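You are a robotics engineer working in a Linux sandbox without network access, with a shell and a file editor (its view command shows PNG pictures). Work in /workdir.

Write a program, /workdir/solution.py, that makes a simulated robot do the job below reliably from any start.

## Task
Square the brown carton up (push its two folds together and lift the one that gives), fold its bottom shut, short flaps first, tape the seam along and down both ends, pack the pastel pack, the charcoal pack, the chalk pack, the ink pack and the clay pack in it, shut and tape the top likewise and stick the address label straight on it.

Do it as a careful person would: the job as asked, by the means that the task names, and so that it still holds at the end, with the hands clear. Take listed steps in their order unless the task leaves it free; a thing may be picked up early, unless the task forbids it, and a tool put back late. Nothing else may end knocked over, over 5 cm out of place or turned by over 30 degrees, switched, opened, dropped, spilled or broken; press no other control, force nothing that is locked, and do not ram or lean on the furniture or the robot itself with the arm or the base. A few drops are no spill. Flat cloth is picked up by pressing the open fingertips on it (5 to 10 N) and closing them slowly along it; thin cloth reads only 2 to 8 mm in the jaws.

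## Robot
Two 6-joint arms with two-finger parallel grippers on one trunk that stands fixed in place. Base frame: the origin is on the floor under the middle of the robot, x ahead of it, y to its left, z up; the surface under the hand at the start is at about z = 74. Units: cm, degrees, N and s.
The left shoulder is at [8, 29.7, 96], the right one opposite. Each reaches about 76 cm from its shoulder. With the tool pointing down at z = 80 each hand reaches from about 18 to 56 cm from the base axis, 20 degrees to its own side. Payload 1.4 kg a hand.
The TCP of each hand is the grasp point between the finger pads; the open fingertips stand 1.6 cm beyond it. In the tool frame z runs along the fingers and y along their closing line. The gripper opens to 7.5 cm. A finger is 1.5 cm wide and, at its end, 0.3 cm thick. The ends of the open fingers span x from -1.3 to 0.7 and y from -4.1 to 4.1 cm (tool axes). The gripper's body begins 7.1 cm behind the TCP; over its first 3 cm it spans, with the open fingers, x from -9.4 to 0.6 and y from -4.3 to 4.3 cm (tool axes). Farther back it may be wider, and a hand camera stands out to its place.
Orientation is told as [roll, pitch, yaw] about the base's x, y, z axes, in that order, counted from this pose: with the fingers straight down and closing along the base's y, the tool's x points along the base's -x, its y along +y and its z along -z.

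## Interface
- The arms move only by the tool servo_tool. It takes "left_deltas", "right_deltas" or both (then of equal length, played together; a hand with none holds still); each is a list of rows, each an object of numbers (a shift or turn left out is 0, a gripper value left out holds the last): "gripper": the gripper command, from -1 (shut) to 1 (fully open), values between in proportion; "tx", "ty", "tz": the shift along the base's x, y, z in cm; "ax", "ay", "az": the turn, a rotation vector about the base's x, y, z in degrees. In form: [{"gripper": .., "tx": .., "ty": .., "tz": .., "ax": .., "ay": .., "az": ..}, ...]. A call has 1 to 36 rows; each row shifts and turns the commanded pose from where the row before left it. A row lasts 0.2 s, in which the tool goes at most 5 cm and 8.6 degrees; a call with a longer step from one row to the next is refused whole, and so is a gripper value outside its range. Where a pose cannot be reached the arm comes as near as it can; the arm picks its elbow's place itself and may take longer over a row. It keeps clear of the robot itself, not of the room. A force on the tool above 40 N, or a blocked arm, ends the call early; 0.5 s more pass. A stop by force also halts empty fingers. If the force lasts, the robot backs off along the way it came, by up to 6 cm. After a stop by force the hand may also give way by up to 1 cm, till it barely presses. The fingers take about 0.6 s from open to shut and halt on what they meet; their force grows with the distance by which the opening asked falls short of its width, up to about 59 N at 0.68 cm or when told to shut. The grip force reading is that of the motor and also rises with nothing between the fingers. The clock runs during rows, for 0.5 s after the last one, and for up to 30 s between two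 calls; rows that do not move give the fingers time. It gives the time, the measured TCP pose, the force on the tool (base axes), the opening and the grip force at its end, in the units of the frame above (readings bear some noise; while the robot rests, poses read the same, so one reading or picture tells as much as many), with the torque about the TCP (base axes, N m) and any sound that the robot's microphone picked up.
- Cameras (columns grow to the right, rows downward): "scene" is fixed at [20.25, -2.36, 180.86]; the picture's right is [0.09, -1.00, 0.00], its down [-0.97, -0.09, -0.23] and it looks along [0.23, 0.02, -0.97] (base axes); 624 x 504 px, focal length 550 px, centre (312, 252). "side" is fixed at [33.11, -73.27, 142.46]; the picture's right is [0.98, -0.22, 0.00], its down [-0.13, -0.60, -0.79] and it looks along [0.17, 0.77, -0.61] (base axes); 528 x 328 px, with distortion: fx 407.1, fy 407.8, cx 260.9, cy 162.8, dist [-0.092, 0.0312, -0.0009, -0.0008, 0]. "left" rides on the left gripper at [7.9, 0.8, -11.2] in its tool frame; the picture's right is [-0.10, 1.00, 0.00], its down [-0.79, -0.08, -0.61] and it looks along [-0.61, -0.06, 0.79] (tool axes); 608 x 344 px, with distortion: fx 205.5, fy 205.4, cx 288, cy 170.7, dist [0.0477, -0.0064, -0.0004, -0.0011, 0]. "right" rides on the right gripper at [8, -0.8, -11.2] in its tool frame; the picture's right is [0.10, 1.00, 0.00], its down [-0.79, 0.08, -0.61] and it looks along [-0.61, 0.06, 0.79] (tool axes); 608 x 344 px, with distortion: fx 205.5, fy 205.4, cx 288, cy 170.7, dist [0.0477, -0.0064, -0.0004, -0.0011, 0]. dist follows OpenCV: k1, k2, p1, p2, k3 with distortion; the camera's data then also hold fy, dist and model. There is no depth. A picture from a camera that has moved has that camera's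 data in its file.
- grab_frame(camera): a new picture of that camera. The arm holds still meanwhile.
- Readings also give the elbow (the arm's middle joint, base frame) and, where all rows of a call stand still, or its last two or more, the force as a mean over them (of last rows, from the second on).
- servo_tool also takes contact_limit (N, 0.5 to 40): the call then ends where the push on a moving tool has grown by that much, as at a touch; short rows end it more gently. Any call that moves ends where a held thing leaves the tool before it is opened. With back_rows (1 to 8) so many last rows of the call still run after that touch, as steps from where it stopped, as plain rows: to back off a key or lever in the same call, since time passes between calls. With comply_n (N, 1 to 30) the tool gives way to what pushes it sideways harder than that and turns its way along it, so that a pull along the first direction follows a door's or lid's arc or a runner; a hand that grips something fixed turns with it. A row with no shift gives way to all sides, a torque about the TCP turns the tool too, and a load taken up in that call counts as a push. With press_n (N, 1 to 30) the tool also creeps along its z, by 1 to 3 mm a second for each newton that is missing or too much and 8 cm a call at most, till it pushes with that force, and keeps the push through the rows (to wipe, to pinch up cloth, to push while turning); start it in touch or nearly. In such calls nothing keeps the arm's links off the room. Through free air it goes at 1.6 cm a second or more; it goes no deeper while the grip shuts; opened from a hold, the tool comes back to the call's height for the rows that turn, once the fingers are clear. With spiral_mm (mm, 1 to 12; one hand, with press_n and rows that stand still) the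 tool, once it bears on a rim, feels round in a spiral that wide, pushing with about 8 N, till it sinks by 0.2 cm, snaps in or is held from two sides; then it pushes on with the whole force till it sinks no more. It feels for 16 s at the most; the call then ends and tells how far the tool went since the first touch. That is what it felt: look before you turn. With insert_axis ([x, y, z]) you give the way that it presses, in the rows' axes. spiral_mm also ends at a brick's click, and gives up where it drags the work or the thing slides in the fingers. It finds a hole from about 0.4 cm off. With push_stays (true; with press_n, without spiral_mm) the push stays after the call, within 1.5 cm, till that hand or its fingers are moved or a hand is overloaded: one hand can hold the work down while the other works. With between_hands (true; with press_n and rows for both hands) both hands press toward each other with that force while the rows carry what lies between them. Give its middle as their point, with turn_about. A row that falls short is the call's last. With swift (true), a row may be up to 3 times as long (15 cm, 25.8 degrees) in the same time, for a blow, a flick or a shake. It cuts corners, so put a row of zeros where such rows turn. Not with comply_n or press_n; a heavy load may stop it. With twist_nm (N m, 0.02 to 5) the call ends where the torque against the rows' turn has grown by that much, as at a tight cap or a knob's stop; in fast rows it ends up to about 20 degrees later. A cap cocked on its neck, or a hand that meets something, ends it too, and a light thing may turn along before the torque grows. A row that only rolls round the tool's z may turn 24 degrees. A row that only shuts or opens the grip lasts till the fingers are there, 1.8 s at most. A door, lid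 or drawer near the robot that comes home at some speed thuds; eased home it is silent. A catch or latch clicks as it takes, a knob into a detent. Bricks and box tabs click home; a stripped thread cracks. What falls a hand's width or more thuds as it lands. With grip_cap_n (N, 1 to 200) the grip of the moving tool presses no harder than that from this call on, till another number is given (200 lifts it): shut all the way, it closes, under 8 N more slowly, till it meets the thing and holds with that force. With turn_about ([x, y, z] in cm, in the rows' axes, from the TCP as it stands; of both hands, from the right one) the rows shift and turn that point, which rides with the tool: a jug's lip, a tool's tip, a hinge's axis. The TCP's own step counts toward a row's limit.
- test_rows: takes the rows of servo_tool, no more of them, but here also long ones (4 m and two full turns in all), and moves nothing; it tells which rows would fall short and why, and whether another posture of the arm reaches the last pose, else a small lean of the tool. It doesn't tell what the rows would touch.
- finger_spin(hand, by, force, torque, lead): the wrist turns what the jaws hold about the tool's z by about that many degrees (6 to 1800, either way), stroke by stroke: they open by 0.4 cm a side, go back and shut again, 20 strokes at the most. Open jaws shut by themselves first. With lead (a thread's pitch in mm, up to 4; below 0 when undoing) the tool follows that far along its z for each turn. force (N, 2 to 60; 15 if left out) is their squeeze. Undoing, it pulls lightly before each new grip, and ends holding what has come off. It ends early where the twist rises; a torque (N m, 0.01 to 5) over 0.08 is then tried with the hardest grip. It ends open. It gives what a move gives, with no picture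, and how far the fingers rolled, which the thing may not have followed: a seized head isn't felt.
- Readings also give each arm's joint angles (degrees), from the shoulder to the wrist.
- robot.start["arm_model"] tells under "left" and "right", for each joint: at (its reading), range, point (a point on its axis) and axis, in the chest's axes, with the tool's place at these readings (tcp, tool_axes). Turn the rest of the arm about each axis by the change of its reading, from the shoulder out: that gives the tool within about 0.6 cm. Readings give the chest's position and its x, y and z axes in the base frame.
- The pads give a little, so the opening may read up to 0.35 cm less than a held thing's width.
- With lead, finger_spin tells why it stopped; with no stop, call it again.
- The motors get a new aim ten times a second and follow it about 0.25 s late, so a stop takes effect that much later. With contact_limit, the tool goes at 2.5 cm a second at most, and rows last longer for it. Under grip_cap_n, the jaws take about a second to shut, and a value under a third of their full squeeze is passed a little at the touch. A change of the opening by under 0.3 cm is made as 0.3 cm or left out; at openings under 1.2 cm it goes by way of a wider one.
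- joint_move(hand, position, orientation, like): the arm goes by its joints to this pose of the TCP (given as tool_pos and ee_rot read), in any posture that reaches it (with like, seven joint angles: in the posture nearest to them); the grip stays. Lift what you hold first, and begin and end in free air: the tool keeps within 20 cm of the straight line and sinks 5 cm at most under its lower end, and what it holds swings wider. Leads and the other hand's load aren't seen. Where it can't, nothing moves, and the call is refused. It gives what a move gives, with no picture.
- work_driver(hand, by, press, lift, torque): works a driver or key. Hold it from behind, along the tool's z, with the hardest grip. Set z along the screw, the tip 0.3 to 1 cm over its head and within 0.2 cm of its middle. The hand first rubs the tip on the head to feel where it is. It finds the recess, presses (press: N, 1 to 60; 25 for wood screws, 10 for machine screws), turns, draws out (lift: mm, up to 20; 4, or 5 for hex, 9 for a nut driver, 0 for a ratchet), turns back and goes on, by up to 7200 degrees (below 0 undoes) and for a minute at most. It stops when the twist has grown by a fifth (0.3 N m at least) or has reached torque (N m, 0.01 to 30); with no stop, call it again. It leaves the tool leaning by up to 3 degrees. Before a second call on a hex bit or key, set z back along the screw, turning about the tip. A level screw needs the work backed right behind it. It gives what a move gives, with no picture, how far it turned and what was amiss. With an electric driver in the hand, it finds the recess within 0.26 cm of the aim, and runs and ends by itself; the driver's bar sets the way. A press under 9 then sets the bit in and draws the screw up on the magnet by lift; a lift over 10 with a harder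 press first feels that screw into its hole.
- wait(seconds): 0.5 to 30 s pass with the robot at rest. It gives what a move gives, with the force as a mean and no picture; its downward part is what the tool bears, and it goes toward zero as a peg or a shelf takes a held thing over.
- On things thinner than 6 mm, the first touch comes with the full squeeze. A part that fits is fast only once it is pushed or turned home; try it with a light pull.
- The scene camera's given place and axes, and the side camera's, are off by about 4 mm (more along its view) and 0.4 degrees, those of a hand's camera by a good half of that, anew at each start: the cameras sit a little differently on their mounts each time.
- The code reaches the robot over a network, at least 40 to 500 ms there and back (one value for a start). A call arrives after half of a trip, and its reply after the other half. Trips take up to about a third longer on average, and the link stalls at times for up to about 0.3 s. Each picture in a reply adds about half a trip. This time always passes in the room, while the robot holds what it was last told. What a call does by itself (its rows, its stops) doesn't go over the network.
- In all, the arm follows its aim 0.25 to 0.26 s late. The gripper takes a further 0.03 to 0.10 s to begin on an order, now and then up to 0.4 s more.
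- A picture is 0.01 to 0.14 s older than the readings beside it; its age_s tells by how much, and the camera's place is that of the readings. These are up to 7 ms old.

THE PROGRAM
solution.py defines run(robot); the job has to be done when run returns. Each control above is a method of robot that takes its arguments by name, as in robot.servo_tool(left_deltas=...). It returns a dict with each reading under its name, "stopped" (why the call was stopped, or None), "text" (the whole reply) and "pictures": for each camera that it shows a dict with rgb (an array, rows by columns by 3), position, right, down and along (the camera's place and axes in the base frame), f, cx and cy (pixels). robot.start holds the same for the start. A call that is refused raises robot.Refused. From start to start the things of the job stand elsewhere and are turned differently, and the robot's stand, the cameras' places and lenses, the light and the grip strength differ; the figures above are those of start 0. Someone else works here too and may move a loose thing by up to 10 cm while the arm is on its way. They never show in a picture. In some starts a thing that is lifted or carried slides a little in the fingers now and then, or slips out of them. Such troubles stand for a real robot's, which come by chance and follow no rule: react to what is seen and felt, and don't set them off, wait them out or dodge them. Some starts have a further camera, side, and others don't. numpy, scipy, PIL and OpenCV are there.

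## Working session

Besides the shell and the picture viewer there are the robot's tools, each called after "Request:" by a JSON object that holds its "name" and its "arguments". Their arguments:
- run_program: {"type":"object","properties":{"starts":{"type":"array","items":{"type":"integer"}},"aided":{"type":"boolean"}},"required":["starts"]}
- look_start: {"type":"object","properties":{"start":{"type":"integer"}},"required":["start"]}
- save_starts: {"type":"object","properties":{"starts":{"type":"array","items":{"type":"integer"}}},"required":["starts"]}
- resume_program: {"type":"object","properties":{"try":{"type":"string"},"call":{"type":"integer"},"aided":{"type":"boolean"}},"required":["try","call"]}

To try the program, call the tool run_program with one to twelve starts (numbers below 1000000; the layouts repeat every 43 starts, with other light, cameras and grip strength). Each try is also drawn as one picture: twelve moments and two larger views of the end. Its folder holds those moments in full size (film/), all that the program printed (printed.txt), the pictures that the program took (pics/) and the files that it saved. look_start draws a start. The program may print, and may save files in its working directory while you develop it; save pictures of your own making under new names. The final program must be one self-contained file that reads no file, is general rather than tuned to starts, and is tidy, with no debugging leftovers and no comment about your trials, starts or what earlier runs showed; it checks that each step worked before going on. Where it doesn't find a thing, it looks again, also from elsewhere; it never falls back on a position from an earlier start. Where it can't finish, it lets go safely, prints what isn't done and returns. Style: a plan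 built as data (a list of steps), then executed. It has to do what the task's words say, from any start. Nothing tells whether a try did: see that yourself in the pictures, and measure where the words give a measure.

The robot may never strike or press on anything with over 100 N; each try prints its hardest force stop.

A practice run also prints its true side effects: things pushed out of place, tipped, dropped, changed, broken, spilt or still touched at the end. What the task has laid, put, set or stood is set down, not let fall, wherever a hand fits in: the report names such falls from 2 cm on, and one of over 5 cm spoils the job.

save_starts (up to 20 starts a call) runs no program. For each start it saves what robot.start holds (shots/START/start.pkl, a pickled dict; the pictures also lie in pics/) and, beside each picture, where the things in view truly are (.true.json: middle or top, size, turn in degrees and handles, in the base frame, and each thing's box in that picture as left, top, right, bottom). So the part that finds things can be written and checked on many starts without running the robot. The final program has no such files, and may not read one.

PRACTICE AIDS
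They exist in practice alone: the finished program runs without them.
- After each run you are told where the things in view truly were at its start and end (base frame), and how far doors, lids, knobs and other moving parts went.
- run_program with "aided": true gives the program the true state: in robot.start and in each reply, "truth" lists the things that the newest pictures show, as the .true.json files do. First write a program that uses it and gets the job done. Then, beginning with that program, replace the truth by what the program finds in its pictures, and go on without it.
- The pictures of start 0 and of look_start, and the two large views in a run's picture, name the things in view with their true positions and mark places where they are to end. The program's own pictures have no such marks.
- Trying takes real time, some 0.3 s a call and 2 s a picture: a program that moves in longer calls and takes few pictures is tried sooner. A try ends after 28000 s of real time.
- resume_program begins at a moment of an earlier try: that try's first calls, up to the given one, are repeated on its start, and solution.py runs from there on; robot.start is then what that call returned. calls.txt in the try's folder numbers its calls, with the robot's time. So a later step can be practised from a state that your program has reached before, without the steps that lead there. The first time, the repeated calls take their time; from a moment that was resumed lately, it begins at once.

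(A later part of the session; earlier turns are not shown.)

```bash
cd /workdir; cat parts/p7*; cat dev/gunfit.py
```

```text
# ---------------------------------------------------------------- the tape gun; a grasp is the hand's pose in the gun's axes

PLAIN = (vec(1.5, 0, -0.8), DOWN)
REVERSED = (vec(5, 0, -0.8), turn(Y, -25) @ np.diag([1.0, -1.0, -1.0]))
LEG_CONTRAST, SEAM_CONTRAST = 0.17, 0.07
GUN_BALLS = np.array([(*ROLL, 5.5), (23.3, -3, 1.3, 1.8), (23.3, -3, -1.3, 1.8), (19.5, 0, 0, 2.7)] + [(x, 0, 0, 1.5) for x in (-5, -2, 1, 4)])


def gun_grip(place, grasp, up=0):
    return compose((at_height(place, GUN_Z + up), turn(Z, place[2])), grasp)


def in_hand(grasp, points):
    return (points - grasp[0]) @ grasp[1]


def carrying(pose, grasp, weight=4.5, force=0 * Z):
    """The aim that makes up for the gun's weight and pushes its roller with a force."""
    loads = ((GUN_WEIGHT_AT, weight * Z), (ROLLER, force))
    q = sum(inverse("right", *pushing("right", pose, in_hand(grasp, spot), load))[0] for spot, load in loads) - inverse("right", *pose)[0]
    return forward("right", np.clip(q, JOINT_LOW + 1, JOINT_HIGH - 1))[:2]


def gun_room(job, place, grasp):
    return job.room("right", [gun_grip(place, grasp, up) for up in (0, 8)], 6, ("table", "gun"))


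def take_gun(job, grasp):
    for _ in range(3):
        known = job.places["gun"]
        job.travel("right", gun_grip(known, grasp, 6), width=6, hold=2)
        if not job.seek(job.view("right"), "gun"):
            job.seek(job.view(), "gun")
        if norm((job.places["gun"] - known)[:2]) < 2.5:
            break
    over, pose = (gun_grip(job.places["gun"], grasp, up) for up in (4, 0))
    if margin("right", over, pose) < 0:
        over, pose = (gun_grip((*job.places["gun"][:2], known[2]), grasp, up) for up in (4, 0))
    job.line("right", over, hold=1)
    job.settle("right", over[0], 0.3, 1)
    job.shift("right", -4 * Z, speed=1.5, hold=1)
    job.settle("right", pose[0], 0.25)
    job.grip("right", 0, grip_cap_n=200)
    dbg(job, "gun taken", job.width("right"), "truth")
    if not 1.7 < job.width("right") < 2.7:
        raise Failed("the fingers missed the gun's handle")
    job.forget("gun")
    job.places.setdefault("gun home", job.places["gun"])
    job.grasp = grasp
    job.hold("right", "gun", np.c_[in_hand(grasp, GUN_BALLS[:, :3]), GUN_BALLS[:, 3]])
    job.line("right", *[carrying(shifted(pose, up * Z), grasp) for up in (2.5, 7)], speed=1.5)
    dbg(job, "lifted", "gun")


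def put_gun(job, place):
    job.travel("right", carrying(gun_grip(place, job.grasp, 7), job.grasp))
    job.line("right", carrying(gun_grip(place, job.grasp, 2.5), job.grasp), speed=1.5)
    job.line("right", gun_grip(place, job.grasp, 0.2), speed=0.6, hold=1)
    job.grip("right", 6)
    job.hold("right", None)
    job.note("gun", place)
    job.line("right", gun_grip(place, job.grasp, 7))


def choose_gun_place(job):
    """A place beside the work where the gun lies turned so far that the hand can take it either way round."""
    def cost(place):
        centres = on(place, GUN_BALLS[:, :3], GUN_Z)
        gap = min((block_distance(job.solids[name], centres) - GUN_BALLS[:, 3]).min() for name in ("cloth", "feeder"))
        gap = min(gap, (norm(centres[:, :2] - job.work) - GUN_BALLS[:, 3]).min() - 16, centres[0, 0] - job.front - 4, place[0] - job.front,
                  *[(block_distance(solid, centres) - GUN_BALLS[:, 3]).min() - 2.5 for solid in in_the_way])
        return 0.1 * norm((place - job.places["gun"]) * (1, 1, 0.3)) + 3 * max(0, 3 - gap)

    def strain(place):
        rooms = [gun_room(job, place, grasp) for grasp in (PLAIN, REVERSED)]
        return sum(0.5 * max(0, 14 - joints) + 3 * max(0, 1.5 - gap) for joints, gap in rooms)

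    flat = choose_flat_place(job, "gun")
    in_the_way = (job.solids["carton"], standing(flat, (37.5, 25, 1.2)), standing(flat, (41, 14, 6)), block(lying_spot(job) - 6 * Y, (12.5, 12, 16)))
    return cheapest([vec(x, y, yaw) for x in range(20, 54, 2) for y in range(-52, -24, 2) for yaw in range(25, 95, 7)], cost, strain)


def fetch_gun(job, grasp):
    """Takes the gun. Where it lies wrongly for this grasp, it is first laid at its rest with the other one."""
    place, spare = job.find("gun"), PLAIN if grasp is REVERSED else REVERSED
    if gun_room(job, place, grasp)[0] < 0 < gun_room(job, place, spare)[0]:
        take_gun(job, spare)
        put_gun(job, job.places["gun rest"])
    take_gun(job, grasp)


def turn_gun(job):
    """Lays the gun so that the hand can take it the way that taping needs."""
    job.places["gun rest"] = choose_gun_place(job)
    fetch_gun(job, PLAIN)
    put_gun(job, job.places["gun rest"])


def return_gun(job):
    home = job.places["gun home"]
    fetch_gun(job, PLAIN)
    put_gun(job, home)
    job.park("right")
    error = job.find("gun") - home
    if norm(error[:2]) > 3 or abs(wrap(error[2])) > 15:
        raise Failed("the gun is not back at its place")


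def seam_pose(job, up, s=7.8):
    along = axes(job.places["carton"])[0]
    return placing(FACE, at_height(job.places["carton"], job.crease + LID + up) + s * along, frame(-sin(40) * along - cos(40) * Z, along))


def hold_seam(job):
    """Presses both long flaps flat with the open fingers of the left hand."""
    for _ in range(3):
        job.travel("left", seam_pose(job, 8), width=OPEN, hold=1)
        if not job.moved("carton"):
            break
    if astray(job.places["carton"][:3], vec(*job.work, TAPING_YAW)) > 2.2:
        raise Failed("the carton has been moved")
    job.line("left", seam_pose(job, 4.5), hold=1)
    job.settle("left", seam_pose(job, 4.5)[0])
    correction = 0 * Z
    for up, force, width in ((3, 5, OPEN), (2, 9, OPEN), (1, 13, OPEN), (0.3, 17, OPEN), (0, 17, 6.2), (0, 17, 5)):
        job.line("left", pushing("left", shifted(seam_pose(job, up), correction), FACE, -force * Z), width=width, speed=1)
        error = job.pose("left")[0] - seam_pose(job, up)[0]
        correction -= 0.6 * error * (1, 1, 0)
        dbg(job, "seam", error @ np.array([*axes(job.places["carton"]), Z]).T, "truth")
        if norm(error[:2]) > 2.5 or error[2] < -2:
            raise Failed("the fingers slid off the long flaps")
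    gap = on(job.places["carton"], [(s, b, LID) for s in (-3.4, 0) for b in (-4.5, 4.5)], job.crease)
    inside, count = job.view().share([gap], "mat", "green", "blue", "red")
    dbg(job, "lid", 100 * inside, count)
    if error[2] > 1.5 or count > 200 and inside > 0.15:
        raise Failed("a long flap stayed open", back=2)


class Roller:
    """Guides the gun's roller in the plane of the seam: s along it from the carton's middle, up from the lid.

    The gun's weight makes it sway towards the robot, the more the steeper it stands.
    """

    def __init__(self, job):
        self.job, self.lag, self.aside = job, 0, 0
        self.origin = at_height(job.places["carton"], job.crease + LID)
        self.along, self.across = axes(job.places["carton"])

    def sway(self, tilt):
        return self.aside + np.interp(tilt, (38, 70), (1, 1.7))

    def aim(self, s, up, tilt, ahead=0, lift=0):
        point = self.origin + s * self.along + up * Z + (self.sway(tilt) + 0.6 * self.lag) * self.across
        gun = placing(ROLLER, point, frame(-self.across, -cos(tilt) * self.along - sin(tilt) * Z))
        return carrying(compose(gun, REVERSED), REVERSED, 2.5, ahead * self.along + lift * Z)

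    def go(self, *steps, speed=0.8):
        """Goes through steps of (s, up, the gun's tilt, force ahead, force up), and tells where the roller is."""
        self.job.line("right", *[self.aim(*step) for step in steps], speed=speed, spin=4)
        at = self.job.spot("right", in_hand(REVERSED, ROLLER)) - self.origin
        dbg(self.job, "roller", vec(*steps[-1]), vec(at @ self.along, at[2], at @ self.across), self.lag, None, "roller")
        self.lag = np.clip(self.sway(steps[-1][2]) + 0.6 * self.lag - at @ self.across, -4, 4)
        return at @ self.along, at[2]


def tape_up_first_end(job, roller):
    """Rolls up the far end wall and over its edge. Where no tape is heard to run, it starts again a little to one side."""
    job.travel("right", roller.aim(-17.5, -2.5, 76), hold=2)
    low = -8.7 - roller.go((-17, -2.5, 76))[1]
    job.sounds = ""
    for roller.aside, last in ((0, False), (1.3, False), (-1.3, False), (0, True)):
        roller.go((-16.5, -2.5, 76), (-16, low, 76))
        wall, up = roller.go((-12.6, low, 76, 3), (-12.6, low, 76, 7))
        for height in np.arange(up + 2, 5, 1.2):
            s, up = roller.go((wall, height, np.interp(up, (-4, 0), (76, 71)), 6 if up < -1.5 else 4.5, 3))
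            if s > wall + 1 or not last and up > -1.8 and "rip" not in job.sounds:
                break
        if s > wall + 1:
            break
    roller.go((wall + 2, 1.7, 69), (wall + 2, 1.2, 69, 0, -5))
    for s in np.linspace(wall + 2, -4.6, 4)[1:]:
        if roller.go((s, 1.2, 69, 0.5, -5))[0] < s - 3:
            raise Failed("the roller did not get over the first edge")


def anchor_pose(job, up, aside=4.2):
    return placing(TIP, on(job.places["carton"], (-3, -aside, 0.4 + up), job.crease + LID), leaning(268, 62, 0))


def tape_down_second_end(job, roller):
    job.line("left", seam_pose(job, 0.5, 9.3), seam_pose(job, 3, 11), seam_pose(job, 4, 15), speed=1.5)
    job.shift("left", vec(3, 14, 0))
    for s in (-1, 2.5, 6):
        roller.go((s, 1.2, 60 - 2 * s, 0.5, -5))
    job.travel("left", anchor_pose(job, 3), width=3, hold=1)
    job.settle("left", anchor_pose(job, 3)[0], 0.3, 1)
    job.line("left", anchor_pose(job, 0), pushing("left", anchor_pose(job, 0), TIP, -18 * Z), speed=0.9)
    edge, level = roller.go((7, 1.2, 38, 0, -5))
    for goal in np.arange(7.8, 17, 0.8):
        s, up = roller.go((goal, 1.2, 38, 0, -5))
        if up < level - 1:
            break
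        edge = s
    for up in (-0.7, 0, 0.7):
        if roller.go((edge + 1.6, level + up, 38))[1] > level - 2.8:
            break
    for up, force in ((-2.1, 4), (-2.1, 9), (-3.5, 10), (-5.2, 10), (-6.8, 10)):
        if roller.go((edge + 0.9, level + up, 38, -force))[1] > level - 0.8:
            raise Failed("the roller slipped back over the edge")
    roller.go((edge + 0.9, -5.5, 55, -7))
    roller.go((edge + 2.5, -5, 57))
    dbg(job, "cut", "truth")
    job.line("left", anchor_pose(job, 0), anchor_pose(job, 3, 7.5), speed=2)
    dbg(job, "anchor off", "truth")
    job.travel("left", ASIDE)
    dbg(job, "aside", "truth")
    roller.go((edge + 3, 4, 50), (edge - 3, 8, 45), speed=2)
    dbg(job, "gun off", "truth")


def tape(job):
    steer(job, TAPING_YAW + 2)
    fetch_gun(job, REVERSED)
    job.find("carton")
    hold_seam(job)
    flaps, job.flaps = job.flaps, dict.fromkeys(FLAPS, 90)
    job.note("carton", job.places["carton"])
    job.moved("carton")
    roller = Roller(job)
    try:
        tape_up_first_end(job, roller)
    except Failed:
        job.flaps = flaps
        raise
    tape_down_second_end(job, roller)
    put_gun(job, job.places["gun rest"])
    job.find("carton")


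def contrast(view, centre, along, across):
    """How much more orange, and how much glossier, a spot is than the card on both sides of it; nothing is known of a hidden spot."""
    tones = []
    for aside in (0, -5, 5):
        seen = view.outline([centre + aside * across + np.array([(0.6 * a * along + b * across) for a in (-1, 1) for b in (-1, 1)])]) > 0
        seen &= view.colours != HIDDEN
        tones.append(np.log(np.median(view.rgb[seen], 0) + 4) if seen.sum() > 5 else np.full(3, np.nan))
    red, _, blue = tones[0] - (tones[1] + tones[2]) / 2
    return red - blue, red


def tape_leg(job, hand):
    """The contrasts down a hand's end of the carton, seen with that hand's camera."""
    place = job.places["carton"]
    along, across = axes(place)
    job.travel(hand, Clamp(job, job.crease + 2, 56, 0, 0).pose(hand, place, 4), width=0, hold=1)
    view, edge = job.view(hand), at_height(place, job.crease + LID) + SIDE[hand] * HALF_LONG * along
    dbg(job, hand, vec(*[100 * max(contrast(view, edge - down * Z, Z, across)) for down in range(1, 10)]).round())
    return vec(*[contrast(view, edge - down * Z, Z, across) for down in (1.5, 2.6, 3.7)])


def check_tape(job, yaw):
    """Turns the carton to the hands, and looks down both its ends and along the seam."""
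    steer(job, yaw)
    bare = {f"{hand} end": tape_leg(job, hand).max(1) < LEG_CONTRAST for hand in SIDE}
    view, (along, across), top = job.view(), axes(job.places["carton"]), at_height(job.places["carton"], job.crease + LID)
    bare["seam"] = np.max([contrast(view, top + s * along, along, across) for s in range(-9, 10, 2)], 1) < SEAM_CONTRAST
    dbg(job, "tape", 100 * np.max([contrast(view, top + s * along, along, across) for s in range(-9, 10, 2)], 1))
    for name, spots in bare.items():
        if spots.any():
            raise Failed(f"the tape does not cover the {name}", back=1)
from dv import *
class Fake(Rig):
    def __init__(s,o): s.reading=o['r']; s.errors=o['errors']
def sight(view,gun,along,across,mode):
    def placed(values,points):
        return gun[0]+values[0]*along+values[1]*across+(points-ROLL)@(turn(along,values[2])@gun[1]).T+gun[1]@ROLL
    hub=disc(ROLL,3.6,2.5,2.6); roll=disc(ROLL,5.3,-2.4,2.4); end=disc(ROLLER,1.2,2.4,2.6)
    layers=[(lambda v:[placed(v,hub)],view.weights(-1,red=1)),(lambda v:[placed(v,roll)],view.weights(0,red=0.5,orange=1,yellow=1,mat=-1))]
    if mode>0: layers.append((lambda v:[placed(v,end)],mode*view.weights(-1,dark=1,grey=0.5,orange=0)))
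    v=view.fit(layers,[(s,b,0) for s in (-2,0,2) for b in (-2,0,2)],(1,1,3),lambda v:(2 if mode else 100)*v[2]**2)
    return v,placed(v,ROLLER),[placed(v,p) for p in (hub,roll,end)],view.share([placed(v,hub)],'red')
ims=[]
for f in sorted(glob.glob('/workdir/runs/%s/p*_scene.pkl'%sys.argv[1])):
    if not re.search(sys.argv[2],f): continue
    o=pickle.load(open(f,'rb')); g=Fake(o); view=View(o['P'],g); place=o['places']['carton']; along,across=axes(place)
    gun=compose(g.pose('right'),undo(REVERSED)); read=(gun[0]+gun[1]@ROLLER-at_height(place,0))
    T={t['name']:t for t in o['truth']}; G=T.get('red tape gun'); c,yaw,_,_=true_carton(type('G',(),{'truth':T}),T); tb=np.nan
    if c is not None: last=c,yaw
    if G:
        c,yaw=last; B=axes((0,0,yaw))[1]; H=V(*G['handles'][0])-c; d=V(*G['centre'])-V(*G['handles'][0]); tb=H@B+2.5*d@B
    print(f[-20:],'read %.1f true %.1f'%(read@across,tb),end=' | ')
    for mode in (0,1,3):
        t=time.time(); v,p,parts,share=sight(view,gun,along,across,mode); print(v.round(1),'%.1f'%((p-at_height(place,0))@across),end=' | ')
    print(np.round(share,2),'%.1fs'%(time.time()-t))
    pal=np.array([(120,80,40),(128,128,128),(60,110,160),(0,140,255),(0,255,255),(0,0,255),(0,200,0),(255,0,0),(20,20,20),(255,255,255),(255,0,255)],np.uint8)
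    c=view.project(parts[1].mean(0)).astype(int)
    for im in (view.rgb[:,:,::-1].copy(),pal[view.colours]):
        im=cv2.resize(im,None,fx=3,fy=3,interpolation=cv2.INTER_NEAREST)
        for p in parts: cv2.polylines(im,[cv2.convexHull((view.project(p)*3+1).astype(np.int32))],True,(0,255,0),1)
        ims.append(cv2.getRectSubPix(im,(390,390),(float(c[0]*3),float(c[1]*3+45))))
ims=ims[:8]; ims+=[ims[0]*0]*(8-len(ims)); cv2.imwrite('/workdir/v/m.png',np.vstack([np.hstack(ims[:4]),np.hstack(ims[4:])]))
```

```bash
cd /workdir; cat parts/p2*; cat parts/p3* | head -120
```

```text
# ---------------------------------------------------------------- pictures

# Hues as (log red/green, log blue/green), counted from the blue mat's.
HUES = {
    "mat": [(0, 0), (0.08, -0.03), (-0.06, 0.04)],
    "grey": [(0.24, -0.17), (0.32, -0.25)],
    "brown": [(0.48, -0.48), (0.56, -0.58)],
    "orange": [(0.7, -0.72), (0.82, -0.95), (0.92, -1.3)],
    "yellow": [(0.42, -0.9), (0.5, -1.3)],
    "red": [(0.72, -0.3), (1.0, -0.34), (1.35, -0.5)],
    "green": [(0.05, -0.42), (-0.15, -0.56), (-0.35, -0.72)],
    "blue": [(0.1, 0.17), (0, 0.3), (-0.12, 0.45)],
}
COLOURS = list(HUES) + ["dark", "white", "hidden"]
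HIDDEN = COLOURS.index("hidden")
MAT_TONE = vec(-0.25, 0.16, 4.7)
CORNERS = np.array([(x, y, z) for x in (-1, 1) for y in (-1, 1) for z in (-1, 1)])


def colour_map(rgb):
    """For each pixel, its place in COLOURS."""
    log = np.log(cv2.GaussianBlur(rgb.astype(np.float32), (0, 0), 0.6) + 4)
    tone = np.stack([log[..., 0] - log[..., 1], log[..., 2] - log[..., 1], log.mean(-1)], -1)
    mat = (norm(tone[..., :2] - MAT_TONE[:2]) < 0.2) & (tone[..., 2] > 3.8)
    tone -= np.median(tone[mat], 0) if mat.sum() > 3000 else MAT_TONE
    colours = np.argmin([np.min([np.hypot(tone[..., 0] - a, tone[..., 1] - b) for a, b in hues], 0) for hues in HUES.values()], 0)
    mat = (norm(tone[..., :2]) < 0.1).astype(np.float32)
    light = tone[..., 2] - cv2.blur(mat * tone[..., 2], (51, 51)) / (cv2.blur(mat, (51, 51)) + 0.02)
    grey = colours == COLOURS.index("grey")
    colours[grey & (light < -0.3)] = COLOURS.index("dark")
    colours[grey & (light > 0.3)] = COLOURS.index("white")
    return colours.astype(np.uint8)


def corners(solid):
    centre, rotation, half = solid
    return centre + (CORNERS * half) @ rotation.T


def hand_parts(pose, width):
    """The fingers and the gripper's body as convex sets of points."""
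    finger = np.array([(x, y, z) for z, wide, thick in ((1.8, 1.2, 0.5), (-4.5, 7, 2.4), (-7.1, 9, 2.4))
                       for x in (0.9, -wide) for y in (width / 2 - 0.15, width / 2 + thick)])
    body = corners(block((-4.4, 0, -8.6), (5.2, 5.5, 1.7)))
    return [pose[0] + part @ pose[1].T for part in (finger, finger * (1, -1, 1), body)]


class View:
    """A picture sorted into colours, with the robot's own arms blanked."""

    def __init__(self, picture, rig=None, correction=UNMOVED):
        rotation = Rotation.from_matrix(np.array([picture[name] for name in ("right", "down", "along")]).T).as_matrix()
        self.origin, self.axes = compose(correction, (vec(*picture["position"]), rotation))
        self.focal = vec(picture["f"], picture.get("fy", picture["f"]))
        self.centre = vec(picture["cx"], picture["cy"])
        self.rgb = picture["rgb"]
        if "dist" in picture:
            matrix = np.array([(self.focal[0], 0, self.centre[0]), (0, self.focal[1], self.centre[1]), (0, 0, 1)])
            self.rgb = cv2.undistort(self.rgb, matrix, vec(*picture["dist"]))
        self.colours = colour_map(self.rgb)
        hidden = (self.rgb.max(-1) == 0).astype(np.uint8) if "dist" in picture else np.zeros_like(self.colours)
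        for hand in SIDE if rig else ():
            pose = rig.pose(hand)
            hidden |= self.outline(hand_parts(pose, rig.width(hand)))
            if norm(pose[0] - self.origin) > 15:
                centres, radii = arm_balls(hand, inverse(hand, *pose)[0], hand_balls(0)[-4:])
                for pixel, depth, radius in zip(self.project(centres), self.depth(centres), radii + 1):
                    if depth > radius:
                        cv2.circle(hidden, tuple(pixel.astype(int).tolist()), int(self.focal[0] * radius / depth), 1, -1)
        self.colours[hidden > 0] = HIDDEN

    def depth(self, points):
        return (points - self.origin) @ self.axes[:, 2]

    def project(self, points):
        local = (points - self.origin) @ self.axes
        return self.centre + self.focal * np.clip(local[..., :2] / np.maximum(local[..., 2:], 0.5), -20, 20)

    def on_level(self, pixels, z):
        """Where the sight lines of pixels meet a height."""
        rays = np.concatenate([(pixels - self.centre) / self.focal, np.ones_like(pixels[..., :1])], -1) @ self.axes.T
        return self.origin + rays * (z - self.origin[2]) / np.minimum(rays[..., 2:], -1e-3)

    def weights(self, other=0.0, **weights):
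        return np.array([weights.get(name, 0 if name == "hidden" else other) for name in COLOURS], np.float32)[self.colours]

    def colour_at(self, points):
        pixels = self.project(points).round().astype(int)
        inside = ((pixels >= 0) & (pixels < self.colours.shape[::-1])).all(-1)
        pixels = pixels * inside[..., None]
        return np.array(COLOURS)[np.where(inside, self.colours[pixels[..., 1], pixels[..., 0]], HIDDEN)]

    def outline(self, parts):
        """The pixels that convex sets of points cover."""
        mask = np.zeros_like(self.colours)
        for part in parts:
            if self.depth(part).max() > 1:
                cv2.fillConvexPoly(mask, cv2.convexHull((self.project(part) * 16).round().astype(np.int32)), 1, shift=4)
        return mask

    def blank(self, *solids):
        self.colours[self.outline([corners(solid) for solid in solids]) > 0] = HIDDEN

    def share(self, parts, *colours):
        """The part of an outline's visible pixels that has one of these colours, and their number."""
        seen = self.colours[(self.outline(parts) > 0) & (self.colours != HIDDEN)]
        return np.isin(seen, [COLOURS.index(name) for name in colours]).sum() / max(len(seen), 1), len(seen)

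    def patches(self, z, least, *colours):
        """The points, at a height, of each patch of these colours that covers so many square cm; largest first."""
        mask = np.isin(self.colours, [COLOURS.index(name) for name in colours]).astype(np.uint8)
        mask = cv2.morphologyEx(cv2.morphologyEx(mask, cv2.MORPH_OPEN, np.ones((2, 2))), cv2.MORPH_CLOSE, np.ones((3, 3)))
        count, labels, stats, _ = cv2.connectedComponentsWithStats(mask)
        found = []
        for label in 1 + np.flatnonzero(stats[1:, 4] > 12):
            points = self.on_level(np.argwhere(labels == label)[:, ::-1].astype(float), z)
            area = np.sum(self.depth(points) ** 3) / self.focal.prod() / (self.origin[2] - z)
            if area > least:
                found.append((area, points))
        return [points for _, points in sorted(found, key=lambda item: -item[0])]

    def spots(self, z, apart, *colours):
        """The thickest spots of these colours, at a height and so far apart."""
        mask = np.isin(self.colours, [COLOURS.index(name) for name in colours]).astype(np.uint8)
        thickness = cv2.distanceTransform(cv2.morphologyEx(mask, cv2.MORPH_CLOSE, np.ones((2, 2))), cv2.DIST_L2, 5)
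        rows, columns = np.nonzero((thickness >= cv2.dilate(thickness, np.ones((7, 7)))) & (thickness > 1.5))
        points = self.on_level(np.stack([columns, rows], -1).astype(float), z)
        sizes, found = thickness[rows, columns] * self.depth(points) / self.focal[0], []
        for i in np.argsort(-sizes):
            if 0.45 < sizes[i] < 5 and all(norm(points[i, :2] - other) > apart for other in found):
                found.append(points[i, :2])
        return found

    def fit(self, layers, starts, steps, doubt=lambda values: 0):
        """The values with which a shape best covers its colours.

        Each layer is a function from values to convex parts, with a weight for each pixel.
        """
        def cost(values):
            return doubt(values) - sum(cv2.sumElems(cv2.copyTo(weights, self.outline(shape(values))))[0] for shape, weights in layers)

        def refine(values, scale):
            simplex = values + scale * np.vstack([np.zeros(len(steps)), np.diag(steps)])
            return minimize(cost, values, method="Nelder-Mead", options=dict(initial_simplex=simplex, xatol=0.1 * scale, fatol=1e9)).x

        best = min((refine(values, 1) for values in sorted((vec(*start) for start in starts), key=cost)[:4]), key=cost)
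        return refine(refine(best, 0.5), 0.25)

# ---------------------------------------------------------------- the things; a place is (x, y, yaw)

PACKS = {"pastel": ("orange", vec(8.5, 5.6, 2.4)), "charcoal": ("dark", vec(10, 4, 2.2)),
         "chalk": ("green", vec(8.2, 5.2, 2.8)), "ink": ("blue", vec(6.2, 4.2, 4)), "clay": ("red", vec(7, 4.5, 2.4))}
LABEL, LABEL_Z = vec(11.4, 7.6, 0), 81.5
GUN_Z, ROLL, ROLLER, GUN_WEIGHT_AT = 76.9, vec(13, 2.6, 0), vec(23.5, -3.5, 0), vec(11, 1, 0)
HANDLE = block((0.3, 0, 0), (6.3, 1.15, 1.5))
HALF_LONG, HALF_SHORT, FLAP = 11.2, 7.7, 7.5
FLAPS = ("left", "right", "near", "far")
BOTTOM_UP, UPRIGHT, LID = 91.3, 83.9, 0.55  # the heights of the upper short flaps' creases, and of the shut lid over them


def on(place, local, z=0):
    """Points given in a place's own axes, their heights counted from z."""
    return vec(place[0], place[1], z) + np.asarray(local) @ turn(Z, place[2]).T


def standing(place, size, floor=TABLE):
    return block((place[0], place[1], floor + size[2] / 2), vec(*size) / 2, turn(Z, place[2]))


def disc(centre, radius, low, high):
    return np.array([centre + vec(radius * cos(a), radius * sin(a), z) for a in range(0, 360, 20) for z in (low, high)])


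def flat_panels(place):
    panels = ((7.5, 22, 25.3, 0.2), (-11, 15, 24.5, 0.4), (11, 15, 24.5, 0.8), (-7.5, 22, 25.3, 1.1))
    return [block(on(place, (s, 0, up), TABLE), (long / 2, wide / 2, 0.18), turn(Z, place[2])) for s, long, wide, up in panels]


def flat_shape(place):
    return [corners(panel) for panel in flat_panels(place)]


def gun_handle(place):
    return [on(place, corners(HANDLE), GUN_Z), on(place, disc(ROLL, 3.6, 2.7, 2.8), GUN_Z)]


def gun_roll(place):
    return [on(place, disc(ROLL, 5.3, -2.4, 2.4), GUN_Z)]


def label_shape(place, z=LABEL_Z):
    return [corners(standing(place, LABEL, z))]


def middle(points):
    return points[:, :2].mean(0)


def find_flat(view, near=None):
    """The place of the flat carton; its yaw runs along its length, to the left."""
    weights = view.weights(brown=1, mat=-1)
    spots = [near[:2]] if near is not None else [middle(p) for p in view.patches(TABLE, 60, "brown") if middle(p)[0] < 70]
    starts = [(x + dx, y + dy, yaw) for x, y in spots[:3] for dx in (-4, 0, 4) for dy in (-4, 0, 4) for yaw in range(50, 131, 10)]
    if starts:
        place = view.fit([(flat_shape, weights)], starts, (2, 2, 5))
        rim = on(place, [(21.5 * side, 4 * i, 1) for side in (-1, 1) for i in range(-2, 3)]
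                 + [(5 * i, 15.5 * side, 1) for side in (-1, 1) for i in range(-3, 4)], TABLE)
        if view.share(flat_shape(place), "brown")[0] > 0.85 and np.mean(view.colour_at(rim) == "brown") < 0.2:
            return place
    return None


def axes(place):
    """The ways along the carton to its left end, and across it away from the robot."""
    return turn(Z, place[2]) @ X, turn(Z, place[2]) @ -Y


def tube_shape(place):
    """The walls of the squared carton that lies on a long side; a fourth value is the angle at its corners."""
    along, across = axes(place)
    foot = [at_height(place, TABLE) + side * HALF_LONG * along for side in (-1, 1)]
    ring = foot + [point + 2 * HALF_SHORT * (sin(place[3]) * Z + cos(place[3]) * along) for point in foot[::-1]]
    return [np.array([point + end * across for point in (ring[i - 1], ring[i]) for end in (-12.4, 12.4)]) for i in range(4)]


def carton_shape(place, crease, flaps):
    """The standing carton with its flaps folded by these angles; a fourth value is the angle at its corners."""
    a, b = turn(Z, place[2] + (90 - place[3]) / 2) @ X * HALF_LONG, turn(Z, place[2] + (90 + place[3]) / 2) @ X * HALF_SHORT
    parts, floor = [], []
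    for out, edge, angle in zip((a, -a, b, -b), (b, b, a, a), (flaps[name] for name in FLAPS)):
        rim = at_height(place, crease + 0.2) + out + np.array([edge, -edge])
        inward = -unit(out - edge * (out @ edge) / (edge @ edge))
        floor.append(rim - (crease + 0.2 - TABLE) * Z)
        parts += [np.vstack([rim, floor[-1]]), np.vstack([rim, rim + FLAP * (cos(angle) * Z + sin(angle) * inward)])]
    return parts + [np.vstack(floor)] * (crease == UPRIGHT)


def find_brown(view, shape, near, slack=4):
    """The place and corner angle with which a shape of the carton fits the picture."""
    weights = view.weights(brown=1, orange=0.5, mat=-1)
    expected, scale = np.r_[near[:3], 90], vec(1, 1, 4, slack)
    far = [middle(patch) for patch in view.patches(TABLE + 10, 80, "brown", "orange") if norm(middle(patch) - near[:2]) < 25]
    for starts in ([expected + (x, y, yaw, 0) for x in (-2, 0, 2) for y in (-2, 0, 2) for yaw in (-10, 0, 10)],
                   [(x, y, near[2] + yaw, 90) for x, y in far[:2] for yaw in range(-90, 90, 15)]):
        if starts:
            place = view.fit([(shape, weights)], starts, (1, 1, 4, 4), lambda values: 4 * np.abs((values - expected) / scale).sum())
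            bare, count = view.share(shape(place), "mat")
            brown = view.share(shape(place), "brown", "orange")[0]
            if bare < 0.06 and brown > 0.55 and count > 0.15 * view.outline(shape(place)).sum():
                return place
    return None


def find_pack(view, name, likely, floor=TABLE):
    """The place of a pack that lies flat at a height, at a spot that is likely."""
    colour, size = PACKS[name]

    def shape(place, grown=0):
        return [corners(standing(place, size + (grown, grown, 0), floor))]

    def band(place):
        return [on(place, size * [(x, y, 1) for x in (0.14, 0.42) for y in (-0.46, 0.46)], floor)]

    body = view.weights(-1, **{"grey": 0.3, "white": 0.3, "brown": -0.7, colour: 1})
    layers = [(shape, 1.3 * body), (lambda place: shape(place, 1.6), -0.3 * body), (band, view.weights(white=0.7, **{colour: -0.7}))]
    best, best_mark = None, 0.55
    for x, y in [spot for spot in view.spots(floor + size[2], 4, colour) if likely(spot)][:8]:
```

```bash
cd /workdir; cat parts/p4*; cat dev/dv.py
```

```text
# ---------------------------------------------------------------- looking round

TIP = vec(0, 0, 1.6)
PARKED = {"left": (vec(11, 11, 99), turn(Z, -80) @ DOWN), "right": (vec(11, -47, 99), turn(Z, -80) @ DOWN)}
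ASIDE = (vec(30, 28, 97), turn(Z, -40) @ DOWN)
# Joint angles, the same for both arms: high ones to search from, and unlike ones that show how far the joints are off.
LOOKOUTS = np.array([(0, 0, 82, 86, 90, 0), (25, 12, 72, 84, 90, -5), (15, -18, 100, 84, 90, 35)])
POSTURES = np.array([(-7, 41, 75, 75, 38, 0), (8, 17, 103, 34, 62, 67), (43, 24, 84, 55, 72, 89), (55, 25, 92, 68, 117, 41),
                     (20, 7, 117, 46, 91, 37), (34, -4, 134, 25, 113, -20), (29, 12, 112, 65, 95, -75), (21, 31, 77, 61, 91, -35)])
LASTING_ERRORS, PASSING_ERRORS = vec(1.5, 1.5, 1.5, 4, 2.5, 3, 2, 1.2, 0.8), vec(0.25, 0.25, 0.25, 0.6, 0.6, 0.5, 0.1, 0.1, 0.1)


def leaning(towards, lean, roll=0):
    """Tool axes with the fingers leant from straight down towards a heading; unrolled, the camera is underneath."""
    return turn(Z, towards) @ turn(Y, -lean) @ DOWN @ turn(Z, roll)


def margin(hand, *poses):
    return inverse(hand, *stacked(poses))[1].min()


def footprint(place, size, z=TABLE + 1):
    """Points that cover a thing's outline at a height."""
    return on(place, [(x * size[0], y * size[1], 0) for x in np.linspace(-0.5, 0.5, 5) for y in (-0.5, 0, 0.5)], z)


class Job(Rig):
    """The robot with what it knows of the things."""

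    def __init__(self, robot):
        super().__init__(robot)
        self.front, self.work, self.pack_taken_at, self.loosened, self.places = None, None, None, False, {}
        self.crease, self.flaps, self.anchors, self.grasp, self.skew = BOTTOM_UP, dict.fromkeys(FLAPS, 0), set(), None, 0
        self.solids["wall"] = block((50, 47, 110), (90, 5, 60))
        self.solids["things"] = block((60, 0, TABLE), (45, 70, 8))

    def picture(self, camera):
        return self.call("grab_frame", camera=camera)["pictures"][camera]

    def view(self, camera="scene"):
        picture = self.picture(camera)
        return View(picture, self, compose(self.pose(camera), undo(self.read_pose(camera))) if camera in SIDE else UNMOVED)

    def views(self, name):
        """Looks at a thing: first as the arms are, then with them out of the way, then from elsewhere."""
        yield self.view()
        self.park(*[hand for hand in SIDE if not self.held[hand]])
        yield self.view()
        if "side" in self.robot.start["pictures"]:
            yield self.view("side")
        hand = "right" if name in ("gun", "label") else "left"
        for q in LOOKOUTS:
            if not self.held[hand] and self.clearance(hand, q) > 2:
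                self.travel(hand, forward(hand, q)[:2], hold=2)
                yield self.view(hand)

    def park(self, *hands):
        for hand in hands:
            if norm(self.aim[hand][0] - PARKED[hand][0]) > 3:
                self.travel(hand, PARKED[hand])

    def room(self, hand, poses, width=0, ignore=()):
        """The least joint margin and the least gap of an arm at these poses."""
        q, margins = inverse(hand, *stacked(poses))
        return margins.min(), self.clearance(hand, q, width, ignore, other=False).min() if margins.min() > 0 else 0

    def gap(self, points, *ignore):
        return min(block_distance(solid, points).min() for name, solid in self.solids.items() if not name.startswith(("table", *ignore)))

    def note(self, name, place):
        """Keeps a thing's place, and its bulk as something to keep clear of."""
        self.places[name] = place
        if name in PACKS:
            self.solids[name] = standing(place, PACKS[name][1])
        elif name == "flat":
            self.solids["carton"] = standing(place, (37.5, 25, 1.2))
        elif name == "tube":
            self.solids["carton"] = standing(place, (23.5, 25, 15.8))
        elif name == "carton":
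            self.solids["carton"] = standing(place, (22.8, 15.8, self.crease + LID - TABLE + FLAP * cos(min(self.flaps.values()))))
        elif name == "label":
            self.solids["feeder"] = standing((*on(place, (2.6, 0, 0))[:2], place[2]), (12, 12, LABEL_Z - TABLE))
        elif name == "gun":
            self.solids["gun handle"] = standing((*on(place, (1, 0, 0))[:2], place[2]), (14, 2.4, 4.5))
            for yaw in (0, 60, 120):
                self.solids[f"gun roll {yaw}"] = standing((*on(place, ROLL)[:2], yaw), (9.8, 5.6, 5.6))
            self.solids["gun nose"] = standing((*on(place, (21, -2, 0))[:2], place[2]), (7.5, 5.5, 5.8))

    def forget(self, name):
        self.solids = {key: solid for key, solid in self.solids.items() if not key.startswith(name)}

    def on_table(self, spot):
        return self.front < spot[0] < self.front + 55 and -25 < spot[1] < 55 and all(
            block_distance(self.solids[name], at_height(spot, TABLE + 2)) > -1 for name in ("wall", "board", "carton") if name in self.solids)

    def seek(self, view, name):
        """Looks for a thing in one picture, and notes it. Tells whether it was seen."""
        if name in PACKS:
            view.blank(*[(centre, rotation, half + 0.8) for key, (centre, rotation, half) in self.solids.items() if key.startswith(("feeder", "gun"))])
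            place = find_pack(view, name, self.on_table)
        elif name == "tube":
            place = find_brown(view, tube_shape, self.places[name], 0.5)
            place = place if place is not None and abs(place[3] - 90) < 25 else None
        elif name == "carton":
            place = find_brown(view, lambda values: carton_shape(values, self.crease, self.flaps), self.places[name])
        elif name == "label":
            place = find_label(view)
        else:
            place = {"flat": find_flat, "gun": find_gun}[name](view, self.places.get(name))
        dbg(self, "seek", name, place)
        if place is not None:
            self.note(name, place)
        return place is not None

    def find(self, name):
        if not any(self.seek(view, name) for view in self.views(name)):
            raise Failed(f"the {name} is nowhere to be seen")
        return self.places[name]

    def seek_near(self, name):
        """Looks at a pack with the left hand's camera, else from elsewhere. Tells how far it is from where it was."""
        known, here = self.places[name], self.aim["left"]
        place = find_pack(self.view("left"), name, lambda spot: around(known, 18)(spot) and self.on_table(spot))
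        dbg(self, "seek near", name, place)
        if place is None:
            self.park("left")
            place = self.find(name)
            self.travel("left", here, hold=1)
        self.note(name, place)
        return norm((place - known)[:2])

    def moved(self, name, by=1.5):
        """Looks again as the arms are, and tells whether a thing is no longer where it was."""
        known = self.places[name]
        return self.seek(self.view(), name) and max(norm(self.places[name][:2] - known[:2]), abs(self.places[name][2] - known[2]) / 5) > by


class Sighting:
    """A hand camera's picture, which tells how far the outlines of things on the mat lie from where they should."""

    def __init__(self, hand, pose, view):
        self.hand, self.view, self.q = hand, view, inverse(hand, *pose)[0]
        self.mount = compose(undo(pose), (view.origin, view.axes))
        mat, hidden = (view.colours == COLOURS.index("mat")).astype(np.uint8), view.colours == HIDDEN
        mat = cv2.morphologyEx(cv2.morphologyEx(mat, cv2.MORPH_OPEN, np.ones((3, 3))), cv2.MORPH_CLOSE, np.ones((3, 3)))
        hidden[[0, -1]] = hidden[:, [0, -1]] = True
        mat = mat[tuple(distance_transform_edt(hidden, return_indices=True)[1])] > 0
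        self.inside = cv2.GaussianBlur(np.where(mat, distance_transform_edt(mat) - 0.5, 0.5 - distance_transform_edt(~mat)), (0, 0), 1)
        self.free = distance_transform_edt(~hidden)

    def sample(self, image, points, errors):
        """A picture's values at points, for an arm with these errors."""
        self.view.origin, self.view.axes = compose(truly(self.hand, self.q, errors), self.mount)
        return map_coordinates(image, self.view.project(points).T[::-1], order=1, mode="nearest")

    def misses(self, solids, errors):
        """How far inside the mat the solids' outlines lie, in pixels, and how that grows with each error."""
        parts = [corners(solid) for solid in solids]
        points = np.vstack([np.linspace(part[i], part[i ^ bit], int(norm(part[i] - part[i ^ bit]) / 1.2) + 2)[1:-1]
                            for part in parts for i in range(8) for bit in (1, 2, 4) if i & bit])
        points = points[(self.sample(self.free, points, errors) > 3) & (self.view.depth(points) > 3)]
        points = points[self.sample(cv2.distanceTransform(self.view.outline(parts), cv2.DIST_L2, 3), points, errors) < 1.1]
        slopes = [self.sample(self.inside, points, errors + step) - self.sample(self.inside, points, errors - step) for step in np.eye(9) / 10]
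        return self.sample(self.inside, points, errors), 5 * np.array(slopes).T


def fit_errors(sightings, flat, packs):
    """How far an arm's joints and place are off, and the share of the outlines that then fits.

    Each posture has errors of its own besides, from play and sag.
    """
    spread = np.r_[LASTING_ERRORS, np.tile(PASSING_ERRORS, len(sightings))]
    values, pick = np.zeros(len(spread)), np.eye(len(spread)).reshape(-1, 9, len(spread))
    for scale in np.geomspace(40, 1, 24):
        normal, pull, fitting = np.diag(spread ** -2), -values / spread ** 2, []
        for each, mix in zip(sightings, pick[0] + pick[1:]):
            misses, slopes = each.misses(flat + packs * int(scale < 6), mix @ values)
            weighted = (slopes @ mix).T / (1 + (misses / scale) ** 2) ** 2 / (2 * min(scale, 10)) ** 2
            normal, pull = normal + weighted @ slopes @ mix, pull - weighted @ misses
            fitting += list(abs(misses) < 2)
        values += np.linalg.solve(normal, pull)
    return values[:9], sum(fitting) / max(len(fitting), 200)


def calibrate(job, hand):
    """Looks at the things in several postures, and so learns where a hand truly is."""
    sightings = []
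    for q in POSTURES:
        job.travel(hand, forward(hand, q)[:2], width=0, hold=2)
        picture = job.picture(hand)
        sightings.append(Sighting(hand, job.read_pose(hand), View(picture, job)))
    job.park(hand)
    errors, fitting = fit_errors(sightings, flat_panels(job.places["flat"]), [job.solids[name] for name in PACKS])
    dbg(job, "errors", errors, 100 * fitting)
    if job.moved("flat", 0.8) or fitting < 0.35:
        raise Failed(f"the {hand} hand's pictures do not agree with the scene camera's")
    job.errors[hand] = errors
    job.aim[hand] = job.corrected(hand, job.asked[hand])


def choose_work_place(job):
    """The spot where the carton can turn freely, in good reach and with room for the gun's nose at its right end."""
    def cost(spot):
        outline = np.vstack([footprint((*spot, yaw), (22.8, 15.8)) for yaw in (90, 120, TAPING_YAW)])
        nose = on((*spot, TAPING_YAW), [(s, 0, 5) for s in (-14, -17)], TABLE)
        return (norm((spot - (40.5, 0)) * (1, 0.7)) + 4 * max(0, job.front + 9.5 - spot[0])
                + 4 * max(0, 2 - job.gap(outline, "carton", "body", "gun", *PACKS)) + 4 * max(0, 3 - job.gap(nose, "carton", "gun", *PACKS)))

    return min((vec(x, y) for x in np.arange(39, 44, 0.5) for y in np.arange(-2, 2.6, 0.5)), key=cost)


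def survey(job):
    """Finds the room and all the things."""
    job.park(*SIDE)
    view = job.view()
    job.front, solids = find_room(view)
    job.solids.update(solids)
    for name in [name for name in ("flat", "label", "gun", *PACKS) if not job.seek(view, name)]:
        job.find(name)
    job.forget("things")
    job.work = choose_work_place(job)
    dbg(job, "work", job.work, job.front)
"""dev layer: loads the parts into one namespace, adds logging, truth and checkpoints"""
import glob, pickle, os, sys, time
for _f in sorted(glob.glob('/workdir/parts/p*.py')): exec(compile(open(_f).read(),_f,'exec'),globals())
np.set_printoptions(precision=2,suppress=True,linewidth=220)
V=vec
class DRig(Job):
    def __init__(s,robot,n=0):
        Job.__init__(s,robot); s.n=n; s.truth={}; s.k=0; s.heed(robot.start); s.log=[]; s.tag=''
    def __getstate__(s): return {k:v for k,v in s.__dict__.items() if k!='robot'}
    def heed(s,r):
        for t in r.get('truth') or []: s.truth[t['name']]=t
        if r.get('pictures'):
            s.last={t['name']:t for t in r.get('truth') or []}; s.aided=bool(s.truth)
            if 'scene' in r['pictures'] and s.last:
                c,yaw,_,_=true_carton(s,s.last)
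                if c is not None and yaw==yaw: s.true_box=V(*c[:2],yaw)
    def call(s,control,**kw):
        s.n+=1; r=Rig.call(s,control,**kw); s.heed(r)
        for l in r.get('text','').split('\n'):
            if any(w in l.lower() for w in ('sound','heard','micro')): print('   SOUND [%d]'%s.n,l[:200])
        if control=='servo_tool' and 'out of reach' in r['text']: print('   !! [%d]'%s.n,[l[:200] for l in r['text'].split('\n') if 'out of reach' in l])
        elif r.get('stopped') and 'contact_limit' not in kw:
            print('   !! [%d]'%s.n,r['stopped'][:110])
            for h in SIDE: s.show(h)
        return r
    def route(s,h,goal,width):
        w=Rig.route(s,h,goal,width); q=np.array([np.interp(np.linspace(0,3,31),range(4),j) for j in w.T]).T; c=s.clearance(h,q,width)
        if c[3:-3].min()<2: print('   route',h,'[%d] clearance'%s.n,c[::3].round(1))
        return w
    def show(s,h,tag=''):
        p,R=s.pose(h); q,m=inverse(h,*s.aim[h])
        print(f"[{s.n}] {tag} {h[0]} t{s.reading['clock']} p{p.round(1)} e{(p-s.aim[h][0]).round(1)} r{turn_between(s.aim[h][1],R).round(0)} m{m:.0f} F{s.force(h)} w{s.width(h)}")
    def pic(s,cam,name=''):
        r=s.call('grab_frame',camera=cam); P=r['pictures'][cam]; s.k+=1; name=f'p{s.k:03d}_{name}_{cam}'
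        cv2.imwrite(name+'.png',P['rgb'][:,:,::-1])
        pickle.dump(dict(P=P,r={k:v for k,v in s.reading.items() if k not in('pictures','arm_model')},truth=r.get('truth'),aim=dict(s.aim),errors=s.errors,places=dict(s.places),n=s.n),open(name+'.pkl','wb'))
        return P
    def picture(s,camera): return s.pic(camera,s.tag)
    def save(s,name,extra=None):
        pickle.dump((s,extra),open(f'ck_{name}.pkl','wb')); print('CHECKPOINT',name,'call',s.n,'t',s.reading['clock'])
    def box(s,tag='',cam='scene'):
        r=s.call('grab_frame',camera=cam); T={t['name']:t for t in r['truth']}
        W={k:V(*T[n]['centre']) for k,n in (('f','brown carton'),('b','brown carton back wall'),('l','brown carton left wall'),('r','brown carton right wall')) if n in T}
        ax=[T[n]['axis'] for n in T if n.endswith('wall')]
        fl=' '.join('%s%s%d'%(k[13],k.split()[3][0],round(t['now'])) for k,t in sorted(T.items()) if k.endswith('flap') and abs(t['now'])>1.5)
        c=(W['f']+W['b'])/2 if 'f' in W and 'b' in W else (W['l']+W['r'])/2 if 'l' in W and 'r' in W else None
        yaw=T['brown carton']['yaw']%180 if 'brown carton' in T else None
        if tag is not None: print(tag,'c',None if c is None else c.round(1),'yaw',yaw,'axis',ax[:1],'shear',s.truth['brown carton left wall']['now'],fl,'F',s.force('left').round(),s.force('right').round())
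        return c,yaw
    def world(s):
        for k,t in s.truth.items():
            if k.endswith('pack') or k in('red tape gun','label feeder'):
                s.solids[k.split()[-2] if 'gun' not in k else 'gun']=block(t['centre'],V(*t['size'])/2,turn(Z,t['yaw']))
def old(robot,path):
    sys.path.insert(0,'/workdir/dev'); o=pickle.load(open('/workdir/runs/'+path,'rb'))
    s=DRig.__new__(DRig); s.robot=type('R',(),{'start':o.r}); Rig.__init__(s,s.robot); s.robot=robot; s.aim=dict(o.cmd); s.n=o.n; s.truth=o.truth; s.k=0; return s
def resume(robot,path):
    s,extra=pickle.load(open('/workdir/runs/'+path,'rb')); s.robot=robot; s.k=0; s.__dict__.setdefault('sounds',''); s.__dict__.setdefault('adrift',set()); s.__dict__.setdefault('loosened',False); s.solids.pop('mount',0); s.solids.pop('mast',0); s.solids.update(BODY); return s,extra
import contextlib, traceback
@contextlib.contextmanager
def logged():
    with open('log.txt','w',buffering=1) as f, contextlib.redirect_stdout(f):
        try: yield
        except Exception: traceback.print_exc(file=f)
def true_place(g,k):
    t=g.truth.get({'label':'address label','gun':'red tape gun','flat':'brown carton'}.get(k,k+' pack'))
    if t is None: return None
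    if k=='gun': return V(*t['handles'][0][:2],t['yaw'])
    if k=='flat': return V(*(V(*t['centre'])+7.5*V(cos(t['yaw']),sin(t['yaw']),0))[:2],t['yaw']+180)
    return V(*t['centre'][:2],t['yaw']+90)
def err(g,k,p=None):
    t=true_place(g,k); p=g.places.get(k) if p is None else p
    return None if t is None or p is None else V(*(p-t)[:2],wrap(p[2]-t[2],180)).round(1)
def true_carton(g,T):
    W={k:V(*T[n]['centre']) for k,n in (('f','brown carton'),('b','brown carton back wall'),('l','brown carton left wall'),('r','brown carton right wall')) if n in T}
    c=(W['f']+W['b'])/2 if 'f' in W and 'b' in W else (W['l']+W['r'])/2 if 'l' in W and 'r' in W else None
    sh=g.truth.get('brown carton left wall',{}).get('now',90); yaw=T['brown carton']['yaw']%180 if 'brown carton' in T else np.nan
    fl=' '.join('%s%s%d'%(k[13],k.split()[3][0],round(t['now'])) for k,t in sorted(T.items()) if k.endswith('flap') and abs(t['now'])>2.5)
    return c,yaw,sh,fl
class Stop(BaseException): pass
def go(g,first=0,until=99,patience=99):
    g.until,g.patience,g.troubles=until,patience,0
    try: print("UNDONE",execute(g,first))
    except Stop: pass
def fmt(a): return '%.1f'%a if isinstance(a,(float,np.floating)) else str(a.round(1)) if isinstance(a,np.ndarray) else str([fmt(x) for x in a]).replace("'",'') if isinstance(a,(list,tuple)) else str(a)
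def dbg(g,*a):
    if not isinstance(g,DRig): return
    if a[0]=='step': g.tag='s%02d'%a[1]; print('=====',a[1],PLAN[a[1]][0]); return
    if a[0]=='done':
        g.save('%02d'%a[1])
        if a[1]>=getattr(g,'until',99): raise Stop()
        return
    if a[0]=='trouble':
        t=traceback.extract_tb(sys.exc_info()[2]); print('TROUBLE [%d]'%g.n,type(sys.exc_info()[1]).__name__,' > '.join('%s:%d'%(f.name,f.lineno) for f in t[1:])); g.troubles=getattr(g,'troubles',0)+1
        if g.troubles>getattr(g,'patience',99): print(sys.exc_info()[1]); raise Stop()
        return
    key=a[-1] if isinstance(a[-1],str) and a[-1] in('truth','roller','pack','label','gun','slide') and len(a)>1 else None; s=' '.join(fmt(x) for x in (a[:-1] if key else a)); x=''
    try:
        if a[0] in('seek','seek near') and a[2] is not None:
            if a[1] in('carton','tube'):
                c,yaw,sh,fl=true_carton(g,g.last)
                if c is not None: x='err %s shear %d %s'%(fmt(V(*(a[2][:2]-c[:2]),wrap(a[2][2]-yaw,180))),sh,fl)
            elif a[1] in('label','gun','flat',*PACKS): x='err %s'%err(g,a[1],a[2])
        if key and g.aided:
            g.call('grab_frame',camera='right' if key in('roller','gun') else 'scene'); T=g.last
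            if key=='truth': c,yaw,sh,fl=true_carton(g,T); x='| c %s yaw %.0f shear %.0f %s'%(fmt(c),yaw,sh,fl)
            if key=='roller' and 'red tape gun' in T:
                p=g.true_box; t,B=axes(p); G=T['red tape gun']; H=V(*G['handles'][0])-V(*p[:2],g.crease+LID); d=V(*G['centre'])-V(*G['handles'][0])
                z=complex(d@t,d[2]); z=z/abs(z)*np.sqrt(max(9.51**2-(d@B)**2,1))*np.exp(1j*np.radians(18.9))*23.76/9.51
                x='| true '+fmt(V(H@t+z.real,H[2]+z.imag,H@B+2.5*d@B,np.degrees(np.angle(-z))-8.47))
            if key=='gun':
                G=T['red tape gun']; P=compose(g.pose('right'),undo(g.grasp)); H=(V(*G['handles'][0])-P[0])@P[1]; C=(V(*G['centre'])-P[0])@P[1]; x='| handle %s centre-handle %s'%(fmt(H),fmt(C-H))
            if key=='slide':
                g.call('grab_frame',camera='left'); t=g.truth[a[1]+' pack']; x='| %s yaw %d tilt %d'%(fmt(V(*t['centre'])),t['yaw']+90,t['tilt'])
            if key in('pack','label'):
                if key=='pack': g.call('grab_frame',camera='left')
                t=g.truth[a[1]+' pack' if key=='pack' else 'address label']; p=g.true_box; A,B=axes(p); d=V(*t['centre'])-V(*p[:2],0)
                x='| s %.1f b %.1f z %s yaw %d tilt %d'%(d@A,d@B,t['foot_top_z'],wrap(t['yaw']+90-p[2],180),t['tilt'])
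        if key=='roller': x+=' F '+fmt(g.force('right'))
    except Exception as e: x='?'+repr(e)
    print('[%d t%d]'%(g.n,g.reading['clock']),s,x)
del run
def run_plan(g,first=0,last=99):
    """dev executor: no retries, a checkpoint after each step"""
    for i,(words,step,*args) in list(enumerate(PLAN))[first:last+1]:
        g.tag='s%02d'%i; print('=====',i,words); step(g,*args); g.save('%02d'%i)
def auto(robot,run,ck):
    return resume(robot,'%s_%s/ck_%02d.pkl'%(run,os.path.basename(os.getcwd()).split('_')[1],ck))[0]
```

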